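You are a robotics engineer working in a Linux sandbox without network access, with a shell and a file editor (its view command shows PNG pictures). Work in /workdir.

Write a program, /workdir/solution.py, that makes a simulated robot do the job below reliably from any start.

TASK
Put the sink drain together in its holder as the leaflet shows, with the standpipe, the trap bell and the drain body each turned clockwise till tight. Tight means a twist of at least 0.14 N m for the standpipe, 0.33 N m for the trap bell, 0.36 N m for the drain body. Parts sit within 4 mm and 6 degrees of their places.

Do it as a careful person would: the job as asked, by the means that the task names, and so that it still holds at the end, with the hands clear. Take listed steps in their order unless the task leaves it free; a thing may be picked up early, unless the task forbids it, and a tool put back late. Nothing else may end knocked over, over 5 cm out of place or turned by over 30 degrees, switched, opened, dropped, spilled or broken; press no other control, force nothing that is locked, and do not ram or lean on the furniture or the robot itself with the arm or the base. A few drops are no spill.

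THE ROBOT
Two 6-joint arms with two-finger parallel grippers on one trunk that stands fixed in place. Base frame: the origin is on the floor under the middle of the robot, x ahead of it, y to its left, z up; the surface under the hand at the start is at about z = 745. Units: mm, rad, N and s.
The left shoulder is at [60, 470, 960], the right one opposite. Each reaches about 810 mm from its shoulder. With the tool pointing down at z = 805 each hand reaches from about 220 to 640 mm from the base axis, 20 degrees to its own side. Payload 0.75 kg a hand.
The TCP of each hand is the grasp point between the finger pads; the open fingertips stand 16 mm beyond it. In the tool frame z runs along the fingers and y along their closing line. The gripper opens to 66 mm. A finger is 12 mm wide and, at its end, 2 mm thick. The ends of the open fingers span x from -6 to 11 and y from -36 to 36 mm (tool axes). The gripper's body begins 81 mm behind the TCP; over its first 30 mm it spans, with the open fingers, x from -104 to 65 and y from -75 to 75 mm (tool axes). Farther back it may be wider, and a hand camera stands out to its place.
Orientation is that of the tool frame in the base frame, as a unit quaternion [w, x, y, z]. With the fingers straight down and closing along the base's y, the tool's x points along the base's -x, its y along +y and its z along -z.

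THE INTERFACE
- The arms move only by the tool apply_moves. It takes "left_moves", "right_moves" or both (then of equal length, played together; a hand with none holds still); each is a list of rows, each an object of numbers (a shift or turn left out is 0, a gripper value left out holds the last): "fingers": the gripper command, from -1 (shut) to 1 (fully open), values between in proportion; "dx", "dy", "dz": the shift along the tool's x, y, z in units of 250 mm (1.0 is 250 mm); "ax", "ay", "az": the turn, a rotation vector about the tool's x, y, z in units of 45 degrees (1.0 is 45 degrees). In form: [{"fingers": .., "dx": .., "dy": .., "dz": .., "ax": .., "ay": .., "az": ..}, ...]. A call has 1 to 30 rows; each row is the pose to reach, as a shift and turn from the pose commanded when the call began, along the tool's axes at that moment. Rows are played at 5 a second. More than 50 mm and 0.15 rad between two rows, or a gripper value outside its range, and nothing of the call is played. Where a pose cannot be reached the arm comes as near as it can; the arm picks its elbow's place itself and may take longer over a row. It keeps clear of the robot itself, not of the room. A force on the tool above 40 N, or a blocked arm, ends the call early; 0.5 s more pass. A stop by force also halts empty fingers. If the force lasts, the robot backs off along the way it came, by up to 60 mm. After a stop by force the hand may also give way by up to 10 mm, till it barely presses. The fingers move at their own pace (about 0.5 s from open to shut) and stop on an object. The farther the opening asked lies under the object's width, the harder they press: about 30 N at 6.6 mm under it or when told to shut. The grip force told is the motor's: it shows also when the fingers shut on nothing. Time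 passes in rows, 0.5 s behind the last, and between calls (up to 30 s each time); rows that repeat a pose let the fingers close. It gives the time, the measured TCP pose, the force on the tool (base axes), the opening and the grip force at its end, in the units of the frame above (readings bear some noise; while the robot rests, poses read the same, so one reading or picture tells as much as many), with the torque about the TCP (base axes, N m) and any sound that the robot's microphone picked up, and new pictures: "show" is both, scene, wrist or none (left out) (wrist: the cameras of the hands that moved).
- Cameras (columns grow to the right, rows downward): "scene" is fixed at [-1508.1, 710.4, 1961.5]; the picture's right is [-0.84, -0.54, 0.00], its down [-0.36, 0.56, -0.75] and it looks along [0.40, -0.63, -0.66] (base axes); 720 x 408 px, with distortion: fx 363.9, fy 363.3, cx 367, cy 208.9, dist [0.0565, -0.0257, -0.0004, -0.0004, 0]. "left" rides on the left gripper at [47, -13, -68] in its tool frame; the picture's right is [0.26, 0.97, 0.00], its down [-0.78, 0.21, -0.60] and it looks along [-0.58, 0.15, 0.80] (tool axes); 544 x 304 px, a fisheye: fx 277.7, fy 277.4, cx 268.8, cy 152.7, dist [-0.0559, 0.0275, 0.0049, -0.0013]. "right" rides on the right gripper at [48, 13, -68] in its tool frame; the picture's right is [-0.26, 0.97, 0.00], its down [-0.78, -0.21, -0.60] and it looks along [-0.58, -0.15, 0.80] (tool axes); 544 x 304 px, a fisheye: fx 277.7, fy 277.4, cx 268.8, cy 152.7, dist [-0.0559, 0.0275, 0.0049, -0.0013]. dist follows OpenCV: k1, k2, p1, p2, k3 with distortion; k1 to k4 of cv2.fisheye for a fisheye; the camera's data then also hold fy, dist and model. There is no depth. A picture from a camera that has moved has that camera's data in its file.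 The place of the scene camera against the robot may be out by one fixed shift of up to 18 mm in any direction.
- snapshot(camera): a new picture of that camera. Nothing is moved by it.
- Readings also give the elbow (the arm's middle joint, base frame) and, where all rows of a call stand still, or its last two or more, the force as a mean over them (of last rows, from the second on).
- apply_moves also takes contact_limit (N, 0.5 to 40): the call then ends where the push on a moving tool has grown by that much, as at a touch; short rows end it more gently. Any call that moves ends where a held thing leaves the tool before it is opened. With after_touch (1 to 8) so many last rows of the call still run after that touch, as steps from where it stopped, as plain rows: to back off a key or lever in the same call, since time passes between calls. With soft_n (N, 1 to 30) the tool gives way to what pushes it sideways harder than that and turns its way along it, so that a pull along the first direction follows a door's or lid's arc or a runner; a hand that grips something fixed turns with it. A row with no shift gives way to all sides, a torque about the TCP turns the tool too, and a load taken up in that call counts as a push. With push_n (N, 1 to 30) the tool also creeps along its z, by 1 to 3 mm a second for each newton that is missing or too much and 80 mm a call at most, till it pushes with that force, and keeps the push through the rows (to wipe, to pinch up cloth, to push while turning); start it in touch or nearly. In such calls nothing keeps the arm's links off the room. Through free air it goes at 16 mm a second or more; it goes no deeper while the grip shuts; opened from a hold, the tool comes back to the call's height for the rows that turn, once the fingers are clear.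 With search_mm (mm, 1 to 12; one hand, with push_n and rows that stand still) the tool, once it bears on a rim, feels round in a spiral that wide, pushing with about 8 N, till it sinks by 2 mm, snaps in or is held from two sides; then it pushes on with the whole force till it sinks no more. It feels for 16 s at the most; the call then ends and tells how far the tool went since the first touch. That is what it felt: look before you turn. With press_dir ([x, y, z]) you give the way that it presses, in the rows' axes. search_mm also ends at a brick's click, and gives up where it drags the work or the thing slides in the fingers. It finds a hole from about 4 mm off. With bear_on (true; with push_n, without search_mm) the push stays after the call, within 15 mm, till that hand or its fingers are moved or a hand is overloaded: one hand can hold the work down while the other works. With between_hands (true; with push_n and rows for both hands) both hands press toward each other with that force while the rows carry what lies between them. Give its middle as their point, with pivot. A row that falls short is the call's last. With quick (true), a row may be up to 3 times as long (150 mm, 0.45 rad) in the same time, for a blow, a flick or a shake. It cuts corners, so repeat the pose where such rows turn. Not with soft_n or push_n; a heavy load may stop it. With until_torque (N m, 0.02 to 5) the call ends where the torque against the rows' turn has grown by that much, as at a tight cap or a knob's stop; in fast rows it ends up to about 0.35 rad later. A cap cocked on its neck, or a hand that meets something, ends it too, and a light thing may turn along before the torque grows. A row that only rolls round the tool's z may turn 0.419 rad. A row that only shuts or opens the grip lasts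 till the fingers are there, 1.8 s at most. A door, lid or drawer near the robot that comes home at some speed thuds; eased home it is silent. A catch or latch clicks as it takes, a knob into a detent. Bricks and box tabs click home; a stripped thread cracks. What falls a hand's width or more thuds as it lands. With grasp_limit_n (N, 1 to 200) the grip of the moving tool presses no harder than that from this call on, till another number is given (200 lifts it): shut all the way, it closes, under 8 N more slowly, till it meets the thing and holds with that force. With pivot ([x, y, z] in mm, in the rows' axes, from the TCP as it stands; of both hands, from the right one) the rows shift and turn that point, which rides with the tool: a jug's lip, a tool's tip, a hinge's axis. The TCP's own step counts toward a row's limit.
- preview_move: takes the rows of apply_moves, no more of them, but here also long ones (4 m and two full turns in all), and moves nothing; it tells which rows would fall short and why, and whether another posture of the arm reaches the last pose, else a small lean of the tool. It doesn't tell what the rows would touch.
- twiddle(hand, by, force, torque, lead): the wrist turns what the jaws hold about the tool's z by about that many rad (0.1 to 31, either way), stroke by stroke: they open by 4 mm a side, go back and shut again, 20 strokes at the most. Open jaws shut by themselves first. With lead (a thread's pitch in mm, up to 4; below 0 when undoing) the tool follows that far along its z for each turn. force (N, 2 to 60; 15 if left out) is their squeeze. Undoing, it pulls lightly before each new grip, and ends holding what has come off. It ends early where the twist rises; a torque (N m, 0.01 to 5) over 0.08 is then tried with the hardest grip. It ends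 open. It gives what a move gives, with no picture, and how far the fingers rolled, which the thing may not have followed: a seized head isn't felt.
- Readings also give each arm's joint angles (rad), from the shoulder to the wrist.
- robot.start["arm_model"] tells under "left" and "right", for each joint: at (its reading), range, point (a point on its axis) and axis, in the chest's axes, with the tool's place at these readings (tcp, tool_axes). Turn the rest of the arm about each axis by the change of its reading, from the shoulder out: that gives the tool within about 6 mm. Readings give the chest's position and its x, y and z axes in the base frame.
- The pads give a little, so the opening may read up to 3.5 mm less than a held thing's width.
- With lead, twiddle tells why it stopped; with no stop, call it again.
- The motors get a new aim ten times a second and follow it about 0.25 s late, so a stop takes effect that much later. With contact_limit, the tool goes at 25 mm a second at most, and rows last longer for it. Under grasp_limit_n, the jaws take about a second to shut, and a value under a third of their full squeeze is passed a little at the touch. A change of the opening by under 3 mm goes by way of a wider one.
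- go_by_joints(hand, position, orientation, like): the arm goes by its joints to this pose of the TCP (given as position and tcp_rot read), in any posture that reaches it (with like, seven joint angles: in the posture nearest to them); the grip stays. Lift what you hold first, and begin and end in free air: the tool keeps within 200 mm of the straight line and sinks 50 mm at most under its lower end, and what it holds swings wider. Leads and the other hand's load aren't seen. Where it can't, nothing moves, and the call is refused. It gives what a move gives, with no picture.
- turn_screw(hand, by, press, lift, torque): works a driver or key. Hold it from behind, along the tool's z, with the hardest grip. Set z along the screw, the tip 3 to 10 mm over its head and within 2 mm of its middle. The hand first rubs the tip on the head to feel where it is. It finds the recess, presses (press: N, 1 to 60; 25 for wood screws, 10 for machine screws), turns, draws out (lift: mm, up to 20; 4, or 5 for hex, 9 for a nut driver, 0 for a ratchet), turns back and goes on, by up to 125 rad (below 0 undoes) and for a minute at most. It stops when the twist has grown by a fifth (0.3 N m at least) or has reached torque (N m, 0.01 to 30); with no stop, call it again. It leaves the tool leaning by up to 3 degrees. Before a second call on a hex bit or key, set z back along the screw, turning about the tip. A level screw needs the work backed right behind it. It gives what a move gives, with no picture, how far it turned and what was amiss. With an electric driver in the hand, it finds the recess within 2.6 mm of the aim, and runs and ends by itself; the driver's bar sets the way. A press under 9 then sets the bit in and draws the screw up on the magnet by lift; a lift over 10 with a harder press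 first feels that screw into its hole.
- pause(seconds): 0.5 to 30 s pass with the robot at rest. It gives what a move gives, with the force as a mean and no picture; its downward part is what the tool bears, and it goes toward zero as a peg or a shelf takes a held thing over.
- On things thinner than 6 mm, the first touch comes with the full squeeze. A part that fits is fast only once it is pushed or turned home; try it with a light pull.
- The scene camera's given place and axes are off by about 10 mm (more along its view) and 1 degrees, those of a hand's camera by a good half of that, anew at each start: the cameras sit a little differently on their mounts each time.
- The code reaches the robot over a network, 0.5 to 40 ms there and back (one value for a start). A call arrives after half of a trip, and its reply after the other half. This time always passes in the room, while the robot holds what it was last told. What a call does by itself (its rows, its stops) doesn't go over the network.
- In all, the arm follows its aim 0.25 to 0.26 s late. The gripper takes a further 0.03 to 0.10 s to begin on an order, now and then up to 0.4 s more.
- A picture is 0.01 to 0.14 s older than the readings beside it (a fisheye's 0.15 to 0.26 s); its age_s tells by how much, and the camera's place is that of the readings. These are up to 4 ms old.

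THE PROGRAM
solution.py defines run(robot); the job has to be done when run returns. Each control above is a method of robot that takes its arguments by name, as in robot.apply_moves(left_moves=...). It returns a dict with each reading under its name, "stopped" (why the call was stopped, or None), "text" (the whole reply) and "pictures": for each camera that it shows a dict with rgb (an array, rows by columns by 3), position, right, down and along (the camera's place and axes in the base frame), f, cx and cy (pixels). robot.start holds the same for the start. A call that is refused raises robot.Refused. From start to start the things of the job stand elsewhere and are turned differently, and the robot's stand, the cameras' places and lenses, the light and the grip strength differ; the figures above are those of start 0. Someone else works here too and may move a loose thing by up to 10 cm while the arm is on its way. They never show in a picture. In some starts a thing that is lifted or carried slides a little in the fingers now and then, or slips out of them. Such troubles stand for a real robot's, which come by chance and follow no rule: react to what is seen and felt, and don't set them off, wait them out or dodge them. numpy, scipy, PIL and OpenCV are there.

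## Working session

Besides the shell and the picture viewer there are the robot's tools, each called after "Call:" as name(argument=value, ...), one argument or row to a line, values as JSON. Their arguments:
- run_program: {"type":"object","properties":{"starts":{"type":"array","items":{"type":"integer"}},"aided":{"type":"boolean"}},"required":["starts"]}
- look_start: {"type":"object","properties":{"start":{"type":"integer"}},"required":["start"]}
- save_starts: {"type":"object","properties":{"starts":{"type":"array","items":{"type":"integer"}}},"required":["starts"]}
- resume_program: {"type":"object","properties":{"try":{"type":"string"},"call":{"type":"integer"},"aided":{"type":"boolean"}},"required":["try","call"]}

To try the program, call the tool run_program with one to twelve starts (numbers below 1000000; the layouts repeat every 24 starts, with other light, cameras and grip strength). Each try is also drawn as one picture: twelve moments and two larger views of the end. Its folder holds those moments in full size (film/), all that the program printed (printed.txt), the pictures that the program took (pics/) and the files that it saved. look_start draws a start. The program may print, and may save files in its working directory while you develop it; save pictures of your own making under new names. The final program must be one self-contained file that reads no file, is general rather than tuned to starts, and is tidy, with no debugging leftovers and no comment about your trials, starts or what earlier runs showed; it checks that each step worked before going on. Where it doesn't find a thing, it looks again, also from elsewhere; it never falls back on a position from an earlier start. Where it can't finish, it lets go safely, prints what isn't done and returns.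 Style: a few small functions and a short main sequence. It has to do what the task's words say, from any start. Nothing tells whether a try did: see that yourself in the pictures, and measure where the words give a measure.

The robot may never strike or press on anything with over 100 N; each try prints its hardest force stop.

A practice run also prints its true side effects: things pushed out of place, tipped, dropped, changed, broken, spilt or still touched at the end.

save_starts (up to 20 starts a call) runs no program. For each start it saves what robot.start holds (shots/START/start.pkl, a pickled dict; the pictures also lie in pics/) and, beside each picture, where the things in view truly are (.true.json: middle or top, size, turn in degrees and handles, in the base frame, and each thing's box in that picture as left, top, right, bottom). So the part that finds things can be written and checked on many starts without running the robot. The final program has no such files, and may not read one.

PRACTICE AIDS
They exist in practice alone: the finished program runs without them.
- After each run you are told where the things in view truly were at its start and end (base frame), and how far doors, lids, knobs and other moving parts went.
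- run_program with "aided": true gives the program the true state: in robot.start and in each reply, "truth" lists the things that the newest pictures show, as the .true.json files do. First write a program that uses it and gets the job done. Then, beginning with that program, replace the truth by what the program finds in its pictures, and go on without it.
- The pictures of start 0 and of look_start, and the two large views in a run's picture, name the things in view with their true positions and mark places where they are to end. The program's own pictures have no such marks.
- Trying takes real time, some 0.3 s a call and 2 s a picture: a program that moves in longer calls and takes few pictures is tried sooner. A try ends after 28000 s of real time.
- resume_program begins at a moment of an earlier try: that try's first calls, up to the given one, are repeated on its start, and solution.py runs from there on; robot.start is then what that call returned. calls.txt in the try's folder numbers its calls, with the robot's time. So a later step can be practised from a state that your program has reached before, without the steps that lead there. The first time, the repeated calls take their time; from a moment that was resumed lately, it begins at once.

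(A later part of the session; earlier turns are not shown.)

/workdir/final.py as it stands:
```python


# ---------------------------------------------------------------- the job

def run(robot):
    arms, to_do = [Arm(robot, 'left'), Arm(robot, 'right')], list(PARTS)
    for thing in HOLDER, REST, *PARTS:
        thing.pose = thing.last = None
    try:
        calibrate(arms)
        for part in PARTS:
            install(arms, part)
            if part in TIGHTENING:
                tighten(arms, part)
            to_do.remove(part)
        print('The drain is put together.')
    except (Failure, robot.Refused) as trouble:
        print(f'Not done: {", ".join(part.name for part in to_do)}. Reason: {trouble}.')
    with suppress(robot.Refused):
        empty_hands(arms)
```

Call:
run_program(
  starts=[37,39,47,125],
  aided=true,
)

```text
start 37: the program ran to its end; ended at 2182 s after 812 calls; force stops 0; side effects: none; picture: runs/044_start37/film.png
truly, at the start (base frame, mm): trap cup middle [624.0, 274.0, 778.0], turned -86.0 degrees; gasket middle [460.0, -76.0, 759.0], turned -127.0 degrees; strainer basket middle [609.0, -263.0, 763.0], turned -91.0 degrees; splash guard middle [394.0, 94.0, 758.0], turned 6.0 degrees; standpipe middle [370.0, 251.0, 767.0], turned 150.0 degrees; trap bell middle [430.0, 345.0, 774.0], turned -116.0 degrees; drain body middle [637.0, -67.0, 792.0], turned -69.0 degrees; gasket rest middle [460.0, -76.0, 751.0], turned -127.0 degrees; valve plate middle [461.0, -415.0, 750.0], turned -90.0 degrees
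truly, at the end (base frame, mm): trap cup middle [540.0, 76.0, 790.0], turned -92.0 degrees; gasket middle [540.0, 90.0, 809.0], turned -78.0 degrees; strainer basket middle [702.0, -262.0, 763.0], turned -91.0 degrees; splash guard middle [394.0, 94.0, 758.0], turned 6.0 degrees; drain body middle [541.0, 90.0, 859.0], turned 93.0 degrees; valve plate middle [461.0, -415.0, 750.0], turned -90.0 degrees; wide ring plate middle [449.0, -565.0, 750.0], turned 90.0 degrees; dark post middle [625.0, -455.0, 824.0], turned -90.0 degrees; dark post middle [625.0, -515.0, 824.0], turned -90.0 degrees; drip valve middle [385.0, -720.0, 777.0], turned -90.0 degrees; valve holder middle [385.0, -720.0, 763.0], turned -90.0 degrees; dark post middle [625.0, -575.0, 824.0], turned -90.0 degrees; pale post middle [685.0, -455.0, 827.0], turned -90.0 degrees; pale post middle [685.0, -515.0, 827.0], turned -90.0 degrees; post holder middle [655.0, -515.0, 762.0], turned -90.0 degrees; pale post middle [685.0, -575.0, 827.0], turned -90.0 degrees
Trying again: the strainer basket is not where it was.
Trying again: no hand can take the strainer basket to its place.
Trying again: no hand can take the strainer basket to its place.
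Trying again: no hand can take the strainer basket to its place.
Trying again: no hand can take the strainer basket to its place.
Trying again: no hand can take the strainer basket to its place.
Trying again: no hand can take the strainer basket to its place.
Trying again: no hand can take the strainer basket to its place.
Trying again: no hand can take the strainer basket to its place.
FAILED 812 Failure('the strainer basket is not found, or does not get into its place')

start 39: the program ran to its end; ended at 1562 s after 585 calls; force stops 0; side effects: none; picture: runs/044_start39/film.png
truly, at the start (base frame, mm): trap cup middle [559.0, 186.0, 778.0], turned -82.0 degrees; gasket middle [402.0, -236.0, 759.0], turned -89.0 degrees; strainer basket middle [625.0, -334.0, 763.0], turned -74.0 degrees; splash guard middle [390.0, -8.0, 758.0], turned 40.0 degrees; standpipe middle [413.0, 206.0, 767.0], turned -1.0 degrees; trap bell middle [399.0, 307.0, 774.0], turned 58.0 degrees; drain body middle [564.0, -190.0, 792.0], turned -5.0 degrees; drip valve middle [385.0, -820.0, 777.0], turned -90.0 degrees; valve holder middle [385.0, -820.0, 763.0], turned -90.0 degrees; wide ring plate middle [449.0, -665.0, 750.0], turned 90.0 degrees; tower base middle [545.0, -850.0, 762.0], turned -90.0 degrees; valve plate middle [461.0, -515.0, 750.0], turned -90.0 degrees; dark post middle [625.0, -675.0, 824.0], turned -90.0 degrees; dark post middle [625.0, -615.0, 824.0], turned -90.0 degrees; dark post middle [625.0, -555.0, 824.0], turned -90.0 degrees; pale post middle [685.0, -675.0, 827.0], turned -90.0 degrees
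truly, at the end (base frame, mm): trap cup middle [541.0, -24.0, 790.0], turned -91.0 degrees; gasket middle [541.0, -10.0, 809.0], turned -103.0 degrees; splash guard middle [540.0, -9.0, 908.0], turned 39.0 degrees; drain body middle [541.0, -10.0, 859.0], turned -171.0 degrees; valve plate middle [461.0, -515.0, 750.0], turned -90.0 degrees; gasket rest middle [405.0, -233.0, 751.0], turned -83.0 degrees; wide ring plate middle [449.0, -665.0, 750.0], turned 90.0 degrees; dark post middle [625.0, -555.0, 824.0], turned -90.0 degrees; dark post middle [625.0, -615.0, 824.0], turned -90.0 degrees; pale post middle [685.0, -555.0, 827.0], turned -90.0 degrees
done 585 cpu 92

start 47: the program ran to its end; ended at 1742 s after 641 calls; force stops 0; side effects: none; picture: runs/044_start47/film.png
truly, at the start (base frame, mm): trap cup middle [579.0, 236.0, 778.0], turned -69.0 degrees; gasket middle [413.0, -157.0, 759.0], turned -101.0 degrees; strainer basket middle [614.0, -302.0, 763.0], turned -68.0 degrees; splash guard middle [389.0, -3.0, 758.0], turned -178.0 degrees; standpipe middle [411.0, 333.0, 767.0], turned 37.0 degrees; trap bell middle [378.0, 183.0, 774.0], turned 28.0 degrees; drain body middle [582.0, -129.0, 792.0], turned -73.0 degrees; drip valve middle [385.0, -770.0, 777.0], turned -90.0 degrees; valve holder middle [385.0, -770.0, 763.0], turned -90.0 degrees; wide ring plate middle [449.0, -615.0, 750.0], turned 90.0 degrees; tower base middle [545.0, -800.0, 762.0], turned -90.0 degrees; dark post middle [625.0, -625.0, 824.0], turned -90.0 degrees; dark post middle [625.0, -565.0, 824.0], turned -90.0 degrees; valve plate middle [461.0, -465.0, 750.0], turned -90.0 degrees; dark post middle [625.0, -505.0, 824.0],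 turned -90.0 degrees; pale post middle [685.0, -625.0, 827.0], turned -90.0 degrees
truly, at the end (base frame, mm): trap cup middle [541.0, 25.0, 790.0], turned -91.0 degrees; gasket middle [541.0, 40.0, 809.0], turned -99.0 degrees; splash guard middle [540.0, 39.0, 908.0], turned -157.0 degrees; drain body middle [541.0, 39.0, 859.0], turned 132.0 degrees; valve plate middle [461.0, -465.0, 750.0], turned -90.0 degrees; wide ring plate middle [449.0, -615.0, 750.0], turned 90.0 degrees; dark post middle [625.0, -505.0, 824.0], turned -90.0 degrees; gasket rest middle [412.0, -157.0, 751.0], turned -101.0 degrees; dark post middle [625.0, -565.0, 824.0], turned -90.0 degrees; dark post middle [625.0, -625.0, 824.0], turned -90.0 degrees; drip valve middle [385.0, -770.0, 777.0], turned -90.0 degrees; pale post middle [685.0, -505.0, 827.0], turned -90.0 degrees; valve holder middle [385.0, -770.0, 763.0], turned -90.0 degrees; pale post middle [685.0, -565.0, 827.0], turned -90.0 degrees
Trying again: the trap cup has slipped out of the fingers.
done 641 cpu 114

start 125: the program ran to its end; ended at 1438 s after 531 calls; force stops 0; side effects: none; picture: runs/044_start125/film.png
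truly, at the start (base frame, mm): trap cup middle [553.0, 282.0, 778.0], turned -85.0 degrees; gasket middle [415.0, -81.0, 759.0], turned -78.0 degrees; strainer basket middle [537.0, -231.0, 763.0], turned -108.0 degrees; splash guard middle [413.0, 346.0, 758.0], turned -98.0 degrees; standpipe middle [553.0, 400.0, 767.0], turned 152.0 degrees; trap bell middle [394.0, 125.0, 774.0], turned -78.0 degrees; drain body middle [590.0, -73.0, 792.0], turned -149.0 degrees; gasket rest middle [415.0, -81.0, 751.0], turned -78.0 degrees; leaflet middle [812.0, 188.0, 878.0], turned -95.0 degrees; valve plate middle [461.0, -415.0, 750.0], turned -90.0 degrees
truly, at the end (base frame, mm): trap cup middle [540.0, 75.0, 790.0], turned -91.0 degrees; gasket middle [540.0, 90.0, 809.0], turned -57.0 degrees; splash guard middle [541.0, 90.0, 908.0], turned -147.0 degrees; drain body middle [541.0, 89.0, 859.0], turned 55.0 degrees; valve plate middle [461.0, -415.0, 750.0], turned -90.0 degrees; wide ring plate middle [449.0, -565.0, 750.0], turned 90.0 degrees; dark post middle [625.0, -455.0, 824.0], turned -90.0 degrees; dark post middle [625.0, -515.0, 824.0], turned -90.0 degrees; drip valve middle [385.0, -720.0, 777.0], turned -90.0 degrees; valve holder middle [385.0, -720.0, 763.0], turned -90.0 degrees; dark post middle [625.0, -575.0, 824.0], turned -90.0 degrees; pale post middle [685.0, -455.0, 827.0], turned -90.0 degrees; pale post middle [685.0, -515.0, 827.0], turned -90.0 degrees
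done 531 cpu 93
```

```bash
cd /workdir; ls; wc -l src/*.py final.py; cat build.py; cat mk.sh
```

```text
build.py
cal.py
cam.py
cov.py
det.py
dev.py
dims.py
drop.py
droptest.py
err1.py
err2.py
err3.py
exp.py
final.py
final_v1.py
fing.py
fitted.pkl
g97.py
hv.py
keys.py
kin.py
lastpics.sh
lay.py
lib0.py
lib1.py
m.py
m1.py
m2.py
m3.py
m4.py
m5.py
m_skew.py
main.py
met.pkl
met.py
met1.py
met2.pkl
met2.py
met3.pkl
met3.py
met4.pkl
mk.sh
mont.py
mv.py
pics
pl.py
reg.py
runs
shots
solution.py
src
src_031
src_035
src_035b
src_038
src_old
src_v1
st.py
start0
stats.py
sub.py
sv.py
t.py
t_body.py
t_pipe.py
tq.py
tr.py
tum.py
tum2.py
tum3.py
tum4.py
tum5.py
v
  271 src/a_core.py
  417 src/b_vision.py
   99 src/c_calib.py
  178 src/d_plan.py
  373 src/e_task.py
   77 src/y_dev.py
    8 src/z_log.py
   20 final.py
 1443 total
import re,glob
s=''.join(open(f).read() for f in sorted(glob.glob('src/[a-x]_*.py')))+open('final.py').read()
s=s.replace(', peek(arm))',')')
out=[l for l in s.split('\n') if not re.match(r'\s*(log|note|show|stash)\(',l) and 'DEVONLY' not in l]
open('solution.py','w').write(re.sub(r'\n+(# -----)',r'\n\n\n\1','\n'.join(out)))
import solution
print(len(out),'lines; longest',max(map(len,out)))
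#!/bin/bash
cd /workdir; cat src/[a-z]_*.py > dev.py; cat dev.py $1 > solution.py
if [ -n "$2" ]; then python3 -c "print('CKPT=%r'%open('$2','rb').read().hex())" >> solution.py; else echo "CKPT=None" >> solution.py; fi
python3 -c "import solution"
```

```bash
cd /workdir; cat src/d_plan.py; cat final.py
```

```text
# ---------------------------------------------------------------- planning

GRIPPER = np.vstack([block((-28, 0, 32), np.linspace(-75, 75, 9), (-76, -108)),
                     block((45, 65), (-30, -10, 10, 30), (-58, -76, -95)),
                     block((-104, -75, -50), (-22, 0, 22), (-92, -130)),
                     block((-30, 30), (-30, 30), (-140, -180, -220))])


def hand_points(width):
    finger = np.vstack([*np.linspace(FINGER[:4], FINGER[4:8], 5), FINGER[8:]]) + [0, width / 2, 0]
    return np.vstack([GRIPPER, finger, finger * [1, -1, 1]])


def bearing(arm, point):
    return np.arctan2(*(point - arm.model.shoulder)[1::-1])


def beside(T, part):
    """The things round a place, without the part and what stands on that very spot."""
    return [thing for thing in known(part) if norm(thing.pose[:2, 3] - T[:2, 3]) > 20]


def grasp(grip, heading, lean, side):
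    """The tool's pose in a part's frame; side tells whether the rim is pinched on the left (1) or right (-1)."""
    R = leaning(heading, lean)
    return pose(R, rot_z(heading) @ [grip.ahead, side * grip.radius, grip.height] - R @ [3, 0, grip.along])


def room(arm, T, above, points, around):
    """How comfortable a tool pose and its approach are, by what is left of reach and clearance; or minus infinity."""
    if arm.model.inverse(above, 4.5) is None or arm.model.inverse(T, 4.5) is None:
        return -np.inf
    points = np.array([apply(T, points), apply(above, points)])
    gap = min(clearance(points, around), points[:, :len(GRIPPER), 2].min() - TABLE, points[..., 0].min() - TRUNK)
    spare = 600 - norm(above[:3, 3] - arm.model.hand * above[:3, 2] - arm.model.shoulder)
    askance = abs(wrap(yaw_of(T) + np.pi - bearing(arm, T[:3, 3])))
    return -np.inf if gap < 3 else min(gap, 25) + .6 * min(spare, 20) - 4 * askance - 40 * (askance > 1.6)


def ratings(arm, part, T, grasps, rise, grip):
    """The comfort of each grasp on the part at a pose."""
    points, around = hand_points(grip.opening), beside(T, part)
    return np.array([room(arm, T @ G, T @ shift(z=rise) @ G, points, around) for G in grasps])


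@dataclass
class Plan:
    """A way to take a part somewhere."""
    score: float
    arm: Arm
    grasp: np.ndarray  # the tool's pose in the part's frame, before the fingers shut
    held: np.ndarray  # the part's pose in the tool's frame afterwards
    goal: np.ndarray


def plan(arms, part, start, goal, rise):
    """The best way to take a part from one pose to another with a single grip, or None."""
    grip, plans = part.grip, []
    takes, puts = rad(grip.headings), rad(np.arange(0, 360, 10))
    turns = puts - takes[:, None]
    allowed = abs(wrap(turns * part.folds)) / part.folds <= part.slack + .01
    leans = np.arange(15, grip.lean + 1, 5) if tilt_of(start) < .3 else np.arange(-55, 56, 10)
    for arm, lean, side, skew in product(arms, rad(leans), (1, -1) if grip.radius else (0,), rad(grip.skews)):
        grasps = [grasp(grip, heading + skew, lean, side) for heading in takes]
        scores = ratings(arm, part, start, grasps, 40, grip) - 30 * abs(lean - .45) - 60 * abs(skew)
        if part is GASKET:  # where it hangs askew on the cup, the fingers have room just over the rim
            scores -= [5 * abs(start[2] @ [*G[:2, 3], 0, 1] - TABLE - part.levels[1]) for G in grasps]
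        scores = np.where(allowed, scores[:, None], -np.inf)
        possible = np.isfinite(scores).any(0)
        if possible.any():
            scores[:, possible] += ratings(arm, part, goal, [grasp(grip, h, lean, side) for h in puts[possible]], rise, grip)
            i, k = np.unravel_index(scores.argmax(), scores.shape)
            held = inv(grasp(grip, takes[i], lean, side))
            plans.append(Plan(scores[i, k], arm, grasps[i], held, goal @ spin(turns[i, k])))
    return max((p for p in plans if np.isfinite(p.score)), key=lambda p: p.score, default=None)


def free_spots(part, near):
    """The places on the table round the holder that have room for the part, the nearest to a point first."""
    spots = [HOLDER.pose[:3, 3] + [x, y, 0] for x in range(-170, 71, 15) for y in range(-260, 261, 15)]
    spots = [spot for spot in spots if clearance(spot + [0, 0, 1], known(part)) > part.bulk[-1][0] + 12]
    return sorted(spots, key=lambda spot: norm(spot - near))


def relay(arms, part, goal, rise):
    """A plan to a free spot on the table, from which the part can be taken on to its goal."""
    options = []
    for spot, turn in product(free_spots(part, (HOLDER.pose + part.pose)[:3, 3] / 2 - [80, 0, 0]),
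                              rad(range(0, 360 // part.folds, 30)) if part.slack < 1 else (0,)):
        between = pose(rot_z(yaw_of(goal) + turn), spot)
        first = plan(arms, part, part.pose, between, 40)
        second = first and plan(arms, part, first.goal, goal, rise)
        if second:
            options.append((min(first.score, second.score), first))
        if len(options) > 4:
            break
    if not options:
        raise Failure(f'no hand can take the {part.name} to its place')
    return max(options, key=lambda option: option[0])[1]


def sweep(arms, part, most):
    """The arm, first grasp and angle of the best clockwise stroke on a part."""
    grip, options = part.grip, []
    for arm, lean, side in product(arms, rad(np.arange(0, grip.lean + 1, 5)), (1, -1) if grip.radius else (0,)):
        headings = bearing(arm, part.pose[:3, 3]) - yaw_of(part.pose) + rad(np.arange(85, -86, -5))
        grasps = [grasp(grip, heading, lean, side) for heading in headings]
        scores = ratings(arm, part, part.pose, grasps, 28, grip)
        for count in range(9, most // 5 + 2):
            worst = np.lib.stride_tricks.sliding_window_view(scores, count).min(1)
            angle = rad(5 * (count - 1))
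            options.append((worst.max() + 30 * angle - 40 * lean, arm, grasps[worst.argmax()], angle))
    best = max(options, key=lambda option: option[0])
    if not np.isfinite(best[0]):
        raise Failure(f'no hand can turn the {part.name}')
    return best[1:]


# ---------------------------------------------------------------- moving about

def raised(arm, T, z):
    """The pose lifted to a height, and drawn toward the shoulder if that is needed to reach it."""
    T = shift(z=max(0, z - T[2, 3])) @ T
    wrist = T[:3, 3] - arm.model.hand * T[:3, 2] - arm.model.shoulder
    over = max(0, norm(wrist[:2]) - np.sqrt(601 ** 2 - wrist[2] ** 2))
    return shift(*(-over * wrist[:2] / norm(wrist[:2]))) @ T


def crossing(arm, T, width):
    """The two ends of the lowest way across to a pose that clears everything; an empty hand stays over all parts."""
    points, floor, options = hand_points(max(arm.width, width or 0)), TABLE + BODY.bulk[0][1], []
    if arm.load:
        hull = np.vstack([arc(radius, z, 16) for radius, top, *_ in arm.load.bulk for z in (-8, top)])
        points, floor = np.vstack([points, apply(arm.held, hull[:, :3])]), TABLE
    for z in np.arange(min(arm.aim[2, 3], T[2, 3], 930), 1080, 15):
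        ends = raised(arm, arm.aim, z), raised(arm, T, z)
        a, b = (arm.model.inverse(end) for end in ends)
        if a is not None and b is not None:
            swept = np.array([apply(arm.model.forward(q), points) for q in np.linspace(a, b, 25)])
            options.append((min(clearance(swept, known()), swept[..., 2].min() - floor, 20), -z, ends))
            if options[-1][0] == 20:
                break
    if not options:
        raise Failure(f'the {arm.side} arm finds no way to {T[:3, 3].round()}')
    return max(options, key=lambda option: option[:2])[2]


def travel(arm, T, width=None):
    """Goes up, across and down to a pose."""
    for _ in range(2):
        start, end = crossing(arm, T, width)
        if norm(start - arm.aim) > 1:
            arm.line(start, 15)
        if arm.drifted:
            arm.reset()
        if arm.swing(end, width=width) and (norm(end - T) < 1 or arm.line(T, 15)):
            return
    raise Failure(f'the {arm.side} arm was stopped on its way to {T[:3, 3].round()}')


def park(*arms):
    for arm in arms:
        if norm(arm.tool[:3, 3] - parking(arm)[:3, 3]) > 30:
            travel(arm, parking(arm), 66)


def watch(arm, busy, target):
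    """Brings the free hand to where it sees the target past the busy hand."""
    other, options = apply(busy.tool, hand_points(busy.width)), []
    for distance, swing in product(range(230, 360, 40), (0, -25, 25, -50, 50)):
        T = viewpoint(arm, target, distance, rad(swing), rad(30), floor=max(TABLE + 120, target[2] + 30))
        eye = (T @ arm.camera)[:3, 3]
        apart = cdist(apply(T, hand_points(66)), other).min()
        sight = cdist(np.linspace(target, eye, 20), other[:len(GRIPPER)]).min()
        options.append((5 * min(apart, 75) + 3 * min(sight, 55) - .3 * norm(eye - target) - .1 * abs(swing), T))
    travel(arm, max(options, key=lambda option: option[0])[1], 66)


# ---------------------------------------------------------------- the job

def run(robot):
    arms, to_do = [Arm(robot, 'left'), Arm(robot, 'right')], list(PARTS)
    for thing in HOLDER, REST, *PARTS:
        thing.pose = thing.last = None
    try:
        calibrate(arms)
        for part in PARTS:
            install(arms, part)
            if part in TIGHTENING:
                tighten(arms, part)
            to_do.remove(part)
        print('The drain is put together.')
    except (Failure, robot.Refused) as trouble:
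        print(f'Not done: {", ".join(part.name for part in to_do)}. Reason: {trouble}.')
    with suppress(robot.Refused):
        empty_hands(arms)
```

```bash
cd /workdir; cat src/e_task.py
```

```text
# ---------------------------------------------------------------- looking at the work

OVERVIEWS = [(290, 1070, -8, (210, 100, -10)), (380, 1000, 0, (260, 150, 40)), (230, 980, 10, (250, 120, 0))]


def survey(arms, parts, rounds):
    """Finds the loose parts in so many rounds of pictures from high up, and in more from elsewhere if one is missing."""
    views = []
    for arm in arms if parts[0].last is not None else ():
        park(*arms)
        with suppress(Failure):
            travel(arm, viewpoint(arm, parts[0].last, 290), 66)
            views.append(arm.look())
    park(*arms)
    for part in parts:
        part.pose = None
    for count, (x, z, lean, offsets) in enumerate(OVERVIEWS, 1):
        for arm in arms:
            for y in HOLDER.pose[1, 3] + np.sign(arm.model.shoulder[1]) * np.array(offsets):
                arm.swing(raised(arm, pose(leaning(0, rad(lean)), [x, y, z]), z), width=66)
                views.append(arm.look())
            arm.swing(parking(arm))
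        if parts[0].last is not None: stash('again', views, *parts)  # DEVONLY
        for part in sorted(parts, key=lambda part: (part.last is not None, -np.prod(part.bulk[0][:2]))):
            if part.pose is None and count >= min(rounds, len(OVERVIEWS)):
                part.pose = search(part, views)
                note('survey', part, part.pose)
        if GASKET in parts and GASKET.pose is not None and abs(GASKET.pose[2, 3] - TABLE - REST.bulk[0][1]) < 3:
            REST.pose = upright(GASKET.pose, TABLE)
        if all(part.pose is not None for part in parts):
            return
    stash('lost', views, *parts)


def anchored(view):
    """The view, with its camera put right by where it sees the holder."""
    found = fit(HOLDER, HOLDER.pose, [view], [1.5, 1.5, 1, .003, .003, .003])
    log('  anchor', view.arm.side, found.quality, found.count, deg(to_vec(inv(HOLDER.pose) @ found.pose)))
    if found.good:
        view.camera = HOLDER.pose @ inv(found.pose) @ view.camera
    return view


def nudges(T, pivot, heights, tilts, swivels=(0,)):
    """A pose at several heights, also swivelled and tipped to all sides about a point."""
    turns = [(0, 0, a) for a in swivels] + [rot_z(a) @ [tilt, 0, 0] for tilt in tilts for a in rad(range(0, 360, 45))]
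    return [shift(*pivot) @ from_vec([0, 0, z, *turn]) @ shift(*-pivot) @ T for turn in turns for z in heights]


def locate(part, guesses, views, tilt):
    """The best fit of a part from some guesses; the farther a fit lies from the first guess, the better it must be."""
    def merit(found):
        away = to_vec(inv(guesses[0] @ top) @ found.pose @ top)
        return found.score - .003 * norm(away[:3]) - .25 * norm(away[3:5])

    top, spread = shift(z=part.bulk[0][1]), np.array([4, 4, 3, tilt, tilt, .08 if part is CUP else .001])
    fits = [fit(part, guesses[0], views, spread / 3, (3, 2, 2))]
    for T in guesses:
        fits.append(fit(part, T, views, spread, (9, 6, 4, 3, 2, 2)))
        if fits[-1].score > .66:
            break
    return max(fits, key=merit)


def at_rest(part, guesses, views, tilt):
    """The best fit of a part that is not held, with a close look at its fin or bar."""
    found = locate(part, guesses, views, tilt)
    if part in (BELL, BASKET):
        found.pose = best_turn(part, found.pose, views, rad(np.arange(-12, 12.1, .75)))
    return found


def inspect(arms, part):
    """Each hand looks down on a part in the holder, and notes where it and its base are."""
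    top = part.pose[:3, 3] + [0, 0, part.bulk[0][1]]
    for distance, swing in (190, 0), (160, .5), (160, -.5):
        views = []
        for arm in sorted(arms, key=lambda arm: norm(arm.tool[:3, 3] - top)):
            park(arms[arms[0] is arm])
            travel(arm, viewpoint(arm, top, distance, swing), 66)
            views.append(anchored(arm.look()))
        stash('inspect', views, part)
        if part.base is not HOLDER:
            base = fit(part.base, part.base.pose, views, [1.5, 1.5, 1.5, .02, .02, .001])
            part.base.pose = base.pose if base.good else part.base.pose
            note('base', part.base, base.pose, base)
        found = at_rest(part, nudges(part.pose, part.pose[:3, 3], (0, 5, 10, 15), (.15,)), views, .05)
        note('inspect', part, found.pose, found)
        show('inspect', views, (part, found.pose))
        if found.good:
            part.pose = found.pose
            return
    raise Failure(f'the {part.name} is not seen in the holder')


def seated(part, level):
    """Whether the part sits in its base, at that height over the table."""
    miss = (part.pose - goal_of(part, level))[:3, 3]
    askew = part.slack == 0 and abs(wrap(yaw_of(inv(HOLDER.pose) @ part.pose) * part.folds)) / part.folds > rad(4.5)
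    log('  seated?', part.name, miss[:3], np.degrees(tilt_of(part.pose)), askew)
    return norm(miss[:2]) < 3.5 and abs(miss[2]) < 3 and tilt_of(part.pose) < rad(4) and not askew


# ---------------------------------------------------------------- carrying

def nearest(arms):
    return min(arms, key=lambda arm: norm(arm.model.shoulder - HOLDER.pose[:3, 3]))


def goal_of(part, level):
    """The part's pose at a height over the table, centred on the upper end of its base."""
    x, y, *_ = part.base.pose @ [0, 0, .8 * part.base.bulk[0][1], 1]
    return pose(HOLDER.pose[:3, :3], [x, y, TABLE + level])


def pinch(arm, T, above, part, grip):
    """Comes down to a pose and shuts the fingers on a part."""
    arm.settle(above, 2)
    arm.grip = grip
    if arm.line(T, 6):
        arm.settle(T)
        log('  at', deg(to_vec(inv(T) @ arm.tool)))
        arm.fingers(0)
        log('  shut', arm.width, arm.reply[arm.side + '_grip_force'], deg(to_vec(inv(T) @ arm.tool)), arm.twist)
    if not arm.holds():
        raise Failure(f'the fingers get no hold of the {part.name}')


def let_go(arm):
    opening, arm.grip, arm.load = arm.grip.opening, None, None
    arm.fingers(opening)
    arm.goal = arm.q
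    arm.line(raised(arm, arm.tool, arm.tool[2, 3] + 28), 7)
    if arm.drifted:
        arm.reset()


def take(way, part):
    """Looks at the part from close by, and picks it up if it still is where it was."""
    arm, start, views = way.arm, part.pose, []
    part.last = upright(start, TABLE)[:3, 3]
    heading = yaw_of(start @ way.grasp) + np.pi - bearing(arm, start[:3, 3])
    travel(arm, viewpoint(arm, apply(start, np.array([0, 0, part.bulk[0][1]])), 170, wrap(heading), .2), 66)
    for _ in range(2):
        views.append(arm.look())
        found = at_rest(part, [part.pose], views, .004 if tilt_of(start) < .02 else .04)
        last = fit(part, found.pose, views[-1:], [1, 1, 1, .004, .004, .001], (3, 2))
        note('near', part, found.pose, found, last.quality, last.count)
        show('near', views[-1:], (part, found.pose))
        if not found.good or last.quality < .45 or norm(found.pose[:3, 3] - start[:3, 3]) > 12:
            raise Failure(f'the {part.name} is not where it was')
        part.pose = found.pose
        if len(views) == 1:
            travel(arm, part.pose @ shift(z=30) @ way.grasp, part.grip.opening)
    pinch(arm, part.pose @ way.grasp, part.pose @ shift(z=22) @ way.grasp, part, part.grip)
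    arm.load, arm.held, part.pose, part.turned = part, way.held, None, 0
    arm.line(raised(arm, arm.aim, arm.aim[2, 3] + 30), 6)


def measure_load(arm, other):
    """Notes how the carried part sits in the fingers, as both hands' cameras see it."""
    part, own, across = arm.load, arm.look(), other.look()
    across.cover(arm.tool, arm.width)
    pinched = apply(arm.tool, np.array([3, 0, part.grip.along]))
    guesses = nudges(arm.tool @ arm.held, pinched, (0, -4, -8, 4), (.12, .24), (0, .07, -.07) if part.grip.radius else (0,))
    found = locate(part, guesses, [own, anchored(across)], .08)
    note('held', part, found.pose, found, arm.width, deg(to_vec(inv(guesses[0]) @ found.pose)))
    show('held', [own, across], (part, found.pose))
    if found.good:
        arm.held = inv(arm.tool) @ found.pose


def press_in(arm, T):
    """Lowers the held part to a little under its seat, circling if it stands on a rim; tells whether it got there."""
    low = shift(z=-3) @ T
    arm.line(low, 3, free=False)
    for radius in 2, 4, None:
        log('  pressed', (arm.tool - T)[:3, 3], arm.reply[arm.side + '_ft_force'])
        if arm.tool[2, 3] < T[2, 3] + 2 or arm.drifted or not radius:
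            break
        arm.trace([*(shift(radius * np.cos(a), radius * np.sin(a)) @ low for a in np.arange(0, 7, .45)), low], free=False)
    return arm.tool[2, 3] < T[2, 3] + 2


def put(arm, other, goal, clear, mouth):
    """Carries the held part over its goal, measures it there and sets it in."""
    part, over = arm.load, shift(z=mouth) @ goal
    travel(arm, shift(z=clear) @ goal @ inv(arm.held))
    watch(other, arm, goal[:3, 3] + [0, 0, clear])
    for _ in range(3):
        measure_load(arm, other)
        arm.line(over @ inv(arm.held), 5)
        arm.settle(over @ inv(arm.held), 1.5)
        measure_load(arm, other)
        arm.settle(over @ inv(arm.held), .7)
        log('  mouth', deg(to_vec(inv(over) @ arm.tool @ arm.held)))
        if part is GASKET or press_in(arm, goal @ inv(arm.held)):
            part.pose, part.last = goal, upright(goal, TABLE)[:3, 3]
            return let_go(arm)
        arm.line(shift(z=8) @ over @ inv(arm.held), 5)
        if arm.drifted:
            arm.reset()
    raise Failure(f'the {part.name} does not go in')


def set_aside(arm):
    """Stands what the hand carries on a free spot of the table."""
    part, G = arm.load, inv(arm.held)
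    for spot in free_spots(part, arm.tool[:3, 3]):
        grasps = [spin(turn) @ G for turn in rad(np.arange(0, 360, 15))]
        scores = ratings(arm, part, shift(*spot), grasps, 40, part.grip)
        if scores.max() > 10:
            T = shift(*spot) @ grasps[scores.argmax()]
            travel(arm, shift(z=35) @ T)
            arm.line(T, 4, free=False)
            part.last = spot
            return


def empty_hands(arms):
    """Puts down and lets go whatever the hands hold."""
    for arm in sorted(arms, key=lambda arm: arm.grip is not None):
        with suppress(Failure):
            if arm.load:
                set_aside(arm)
        with suppress(Failure):
            if arm.grip:
                let_go(arm)
            park(arm)


def move(arms, part):
    """Takes a part to its place, or to a spot on the table if one grip won't do."""
    clear, mouth, seat, _ = part.levels
    goal = goal_of(part, seat)
    if part is BELL:  # so that its fin ends up pointing along the nearer arm
        goal = pose(rot_z(bearing(nearest(arms), goal[:3, 3]) + rad(100)), goal[:3, 3])
    direct = plan(arms, part, part.pose, goal, clear - seat)
    way = direct or relay(arms, part, goal, clear - seat)
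    log('PLAN', part.name, way.arm.side, bool(direct), way.score, way.goal[:3, 3], np.degrees([tilt_of(way.grasp), yaw_of(inv(part.pose) @ way.goal), yaw_of(way.grasp @ way.held)]))
    park(*arms)
    take(way, part)
    put(way.arm, arms[arms[0] is way.arm], way.goal, *((clear - seat, mouth - seat) if direct else (35, 10)))


def install(arms, part):
    """Moves a part till it is seen to sit in its place; after any mishap the loose parts are looked for anew."""
    for attempt in range(9):
        try:
            if part.pose is None:
                survey(arms, PARTS[PARTS.index(part):], 1 + attempt // 2)
            if part.pose is None:
                break
            if norm(part.pose[:2, 3] - part.base.pose[:2, 3]) < 10:
                inspect(arms, part)
                if seated(part, part.levels[2]):
                    return
            move(arms, part)
        except Failure as trouble:
            print(f'Trying again: {trouble}.')
            log('TROUBLE', trouble, DEV['robot'].n)
            empty_hands(arms)
            part.pose = None
    raise Failure(f'the {part.name} is not found, or does not get into its place')


# ---------------------------------------------------------------- turning

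def strokes(arms, part, most):
    """Grips a part in the holder again and again; gives the arm each time, and the angle that its stroke may have."""
    park(*arms)
    part.pose = upright(part.pose, np.clip(part.pose[2, 3], *np.add(TABLE, part.levels[:1:-1])))
    arm, G, angle = sweep(arms, part, most)
    first, height = part.pose @ G, part.pose[2, 3]
    log('SWEEP', part.name, arm.side, np.degrees([tilt_of(G), wrap(yaw_of(first) + np.pi - bearing(arm, first[:3, 3])), angle]))
    travel(arm, shift(z=28) @ first, part.grip.opening)
    for _ in range(30):
        T = shift(z=part.pose[2, 3] - height) @ first
        above = shift(z=28) @ T
        back = wrap(yaw_of(arm.tool @ inv(above)))
        if abs(back) > .1:
            arm.trace([*circling(above, part.pose[:3, 3], back)[::-1], above])
        pinch(arm, T, above, part, part.grip)
        yield arm, angle
        let_go(arm)
    raise Failure(f'the {part.name} does not get tight')


def turn(arm, part, angle, lead=0.0, centre=None, **options):
    """Turns the gripped part clockwise, down a thread with that lead a turn, and notes how far the hand went."""
    before, sink = arm.tool, lead / (2 * np.pi)
    centre = part.pose[:3, 3] if centre is None else centre
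    arm.trace(circling(shift(z=-2 * (lead > 0)) @ arm.aim, centre, -angle, sink * angle), free=False, **options)
    went = -yaw_of(arm.tool @ inv(before))
    part.pose = upright(part.pose @ spin(-went), max(TABLE + part.levels[3], part.pose[2, 3] - sink * went))
    part.turned += went
    log('  turn', np.degrees([angle, went]), apply(arm.tool @ inv(before), centre) - centre, arm.drifted, arm.width, arm.twist, peek(arm))


def wring(arm, part, done, centre=None):
    """Turns on in small steps till the sign of tightness shows, and lets go."""
    for _ in range(15):
        turn(arm, part, rad(4), centre=centre)
        if done():
            return let_go(arm)
    raise Failure(f'the {part.name} does not get tight')


def tighten_pipe(arms):
    """Three turns bring the standpipe to its seat; short strokes follow till it has held against two in a row."""
    firm = 0
    for arm, most in strokes(arms, PIPE, 120):
        left, idle, twists = rad(1075) - PIPE.turned, arm.twist, [0]
        if left > rad(10):
            turn(arm, PIPE, min(left, most), 2, until_torque=.17)
        for _ in range(5 if left <= rad(10) or arm.drifted else 0):
            turn(arm, PIPE, rad(4))
            twists.append(arm.twist - idle)
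        firm = firm + 1 if max(twists) > .16 else 0
        if firm > 1 and PIPE.turned > rad(1105):
            return let_go(arm)


def tighten_bell(arms):
    """A quarter turn by its round side, then on by its fin till that forces the jaws apart."""
    for arm, most in strokes(arms, BELL, 100) if BELL.turned < rad(80) else ():
        turn(arm, BELL, min(most, rad(90) - BELL.turned), 8)
        if BELL.turned >= rad(80):
            let_go(arm)
            break
    inspect(arms, BELL)
    park(*arms)
    arm, BELL.pose = nearest(arms), upright(BELL.pose, TABLE + BELL.levels[3])
    heading = np.pi * (np.cos(yaw_of(BELL.pose) - bearing(arm, BELL.pose[:3, 3])) < 0)
    lean = max(rad(np.arange(10, 46, 5)), key=lambda lean: -20 * lean + ratings(
        arm, BELL, BELL.pose, [grasp(FIN, heading - on, lean, 0) for on in rad([0, 20, 40])], 28, FIN).min())
    T = BELL.pose @ grasp(FIN, heading, lean, 0)
    travel(arm, shift(z=28) @ T, FIN.opening)
    pinch(arm, T, shift(z=28) @ T, BELL, FIN)
    wring(arm, BELL, lambda: arm.width > FIN.width + (3 if arm.twist > .55 else 9) and arm.twist > .3)


def tighten_body(arms):
    """Half a turn by its rim till it resists; the last twist is about the pinch, so that nothing is pushed over."""
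    for arm, most in strokes(arms, BODY, 130):
        left, idle = most - rad(20), arm.twist
        while left > rad(2):
            step = np.clip(rad(168) - BODY.turned, rad(3), left)
            turn(arm, BODY, step, 4 * (step > rad(10)))
            left -= step
            if BODY.turned > rad(150) and arm.twist > max(.3, idle + .2):
                width = arm.width
                return wring(arm, BODY, lambda: arm.twist > .6 or arm.width > width + 5, arm.tool[:3, 3])


TIGHTENING = {PIPE: tighten_pipe, BELL: tighten_bell, BODY: tighten_body}


def tighten(arms, part):
    """Turns a part till it is tight and is seen to sit right."""
    for _ in range(3):
        try:
            TIGHTENING[part](arms)
            inspect(arms, part)
            if seated(part, part.levels[3]):
                return
        except Failure as trouble:
            print(f'Trying again: {trouble}.')
            log('TROUBLE', trouble, DEV['robot'].n)
            empty_hands(arms)
    raise Failure(f'the {part.name} does not get tight in its place')
```

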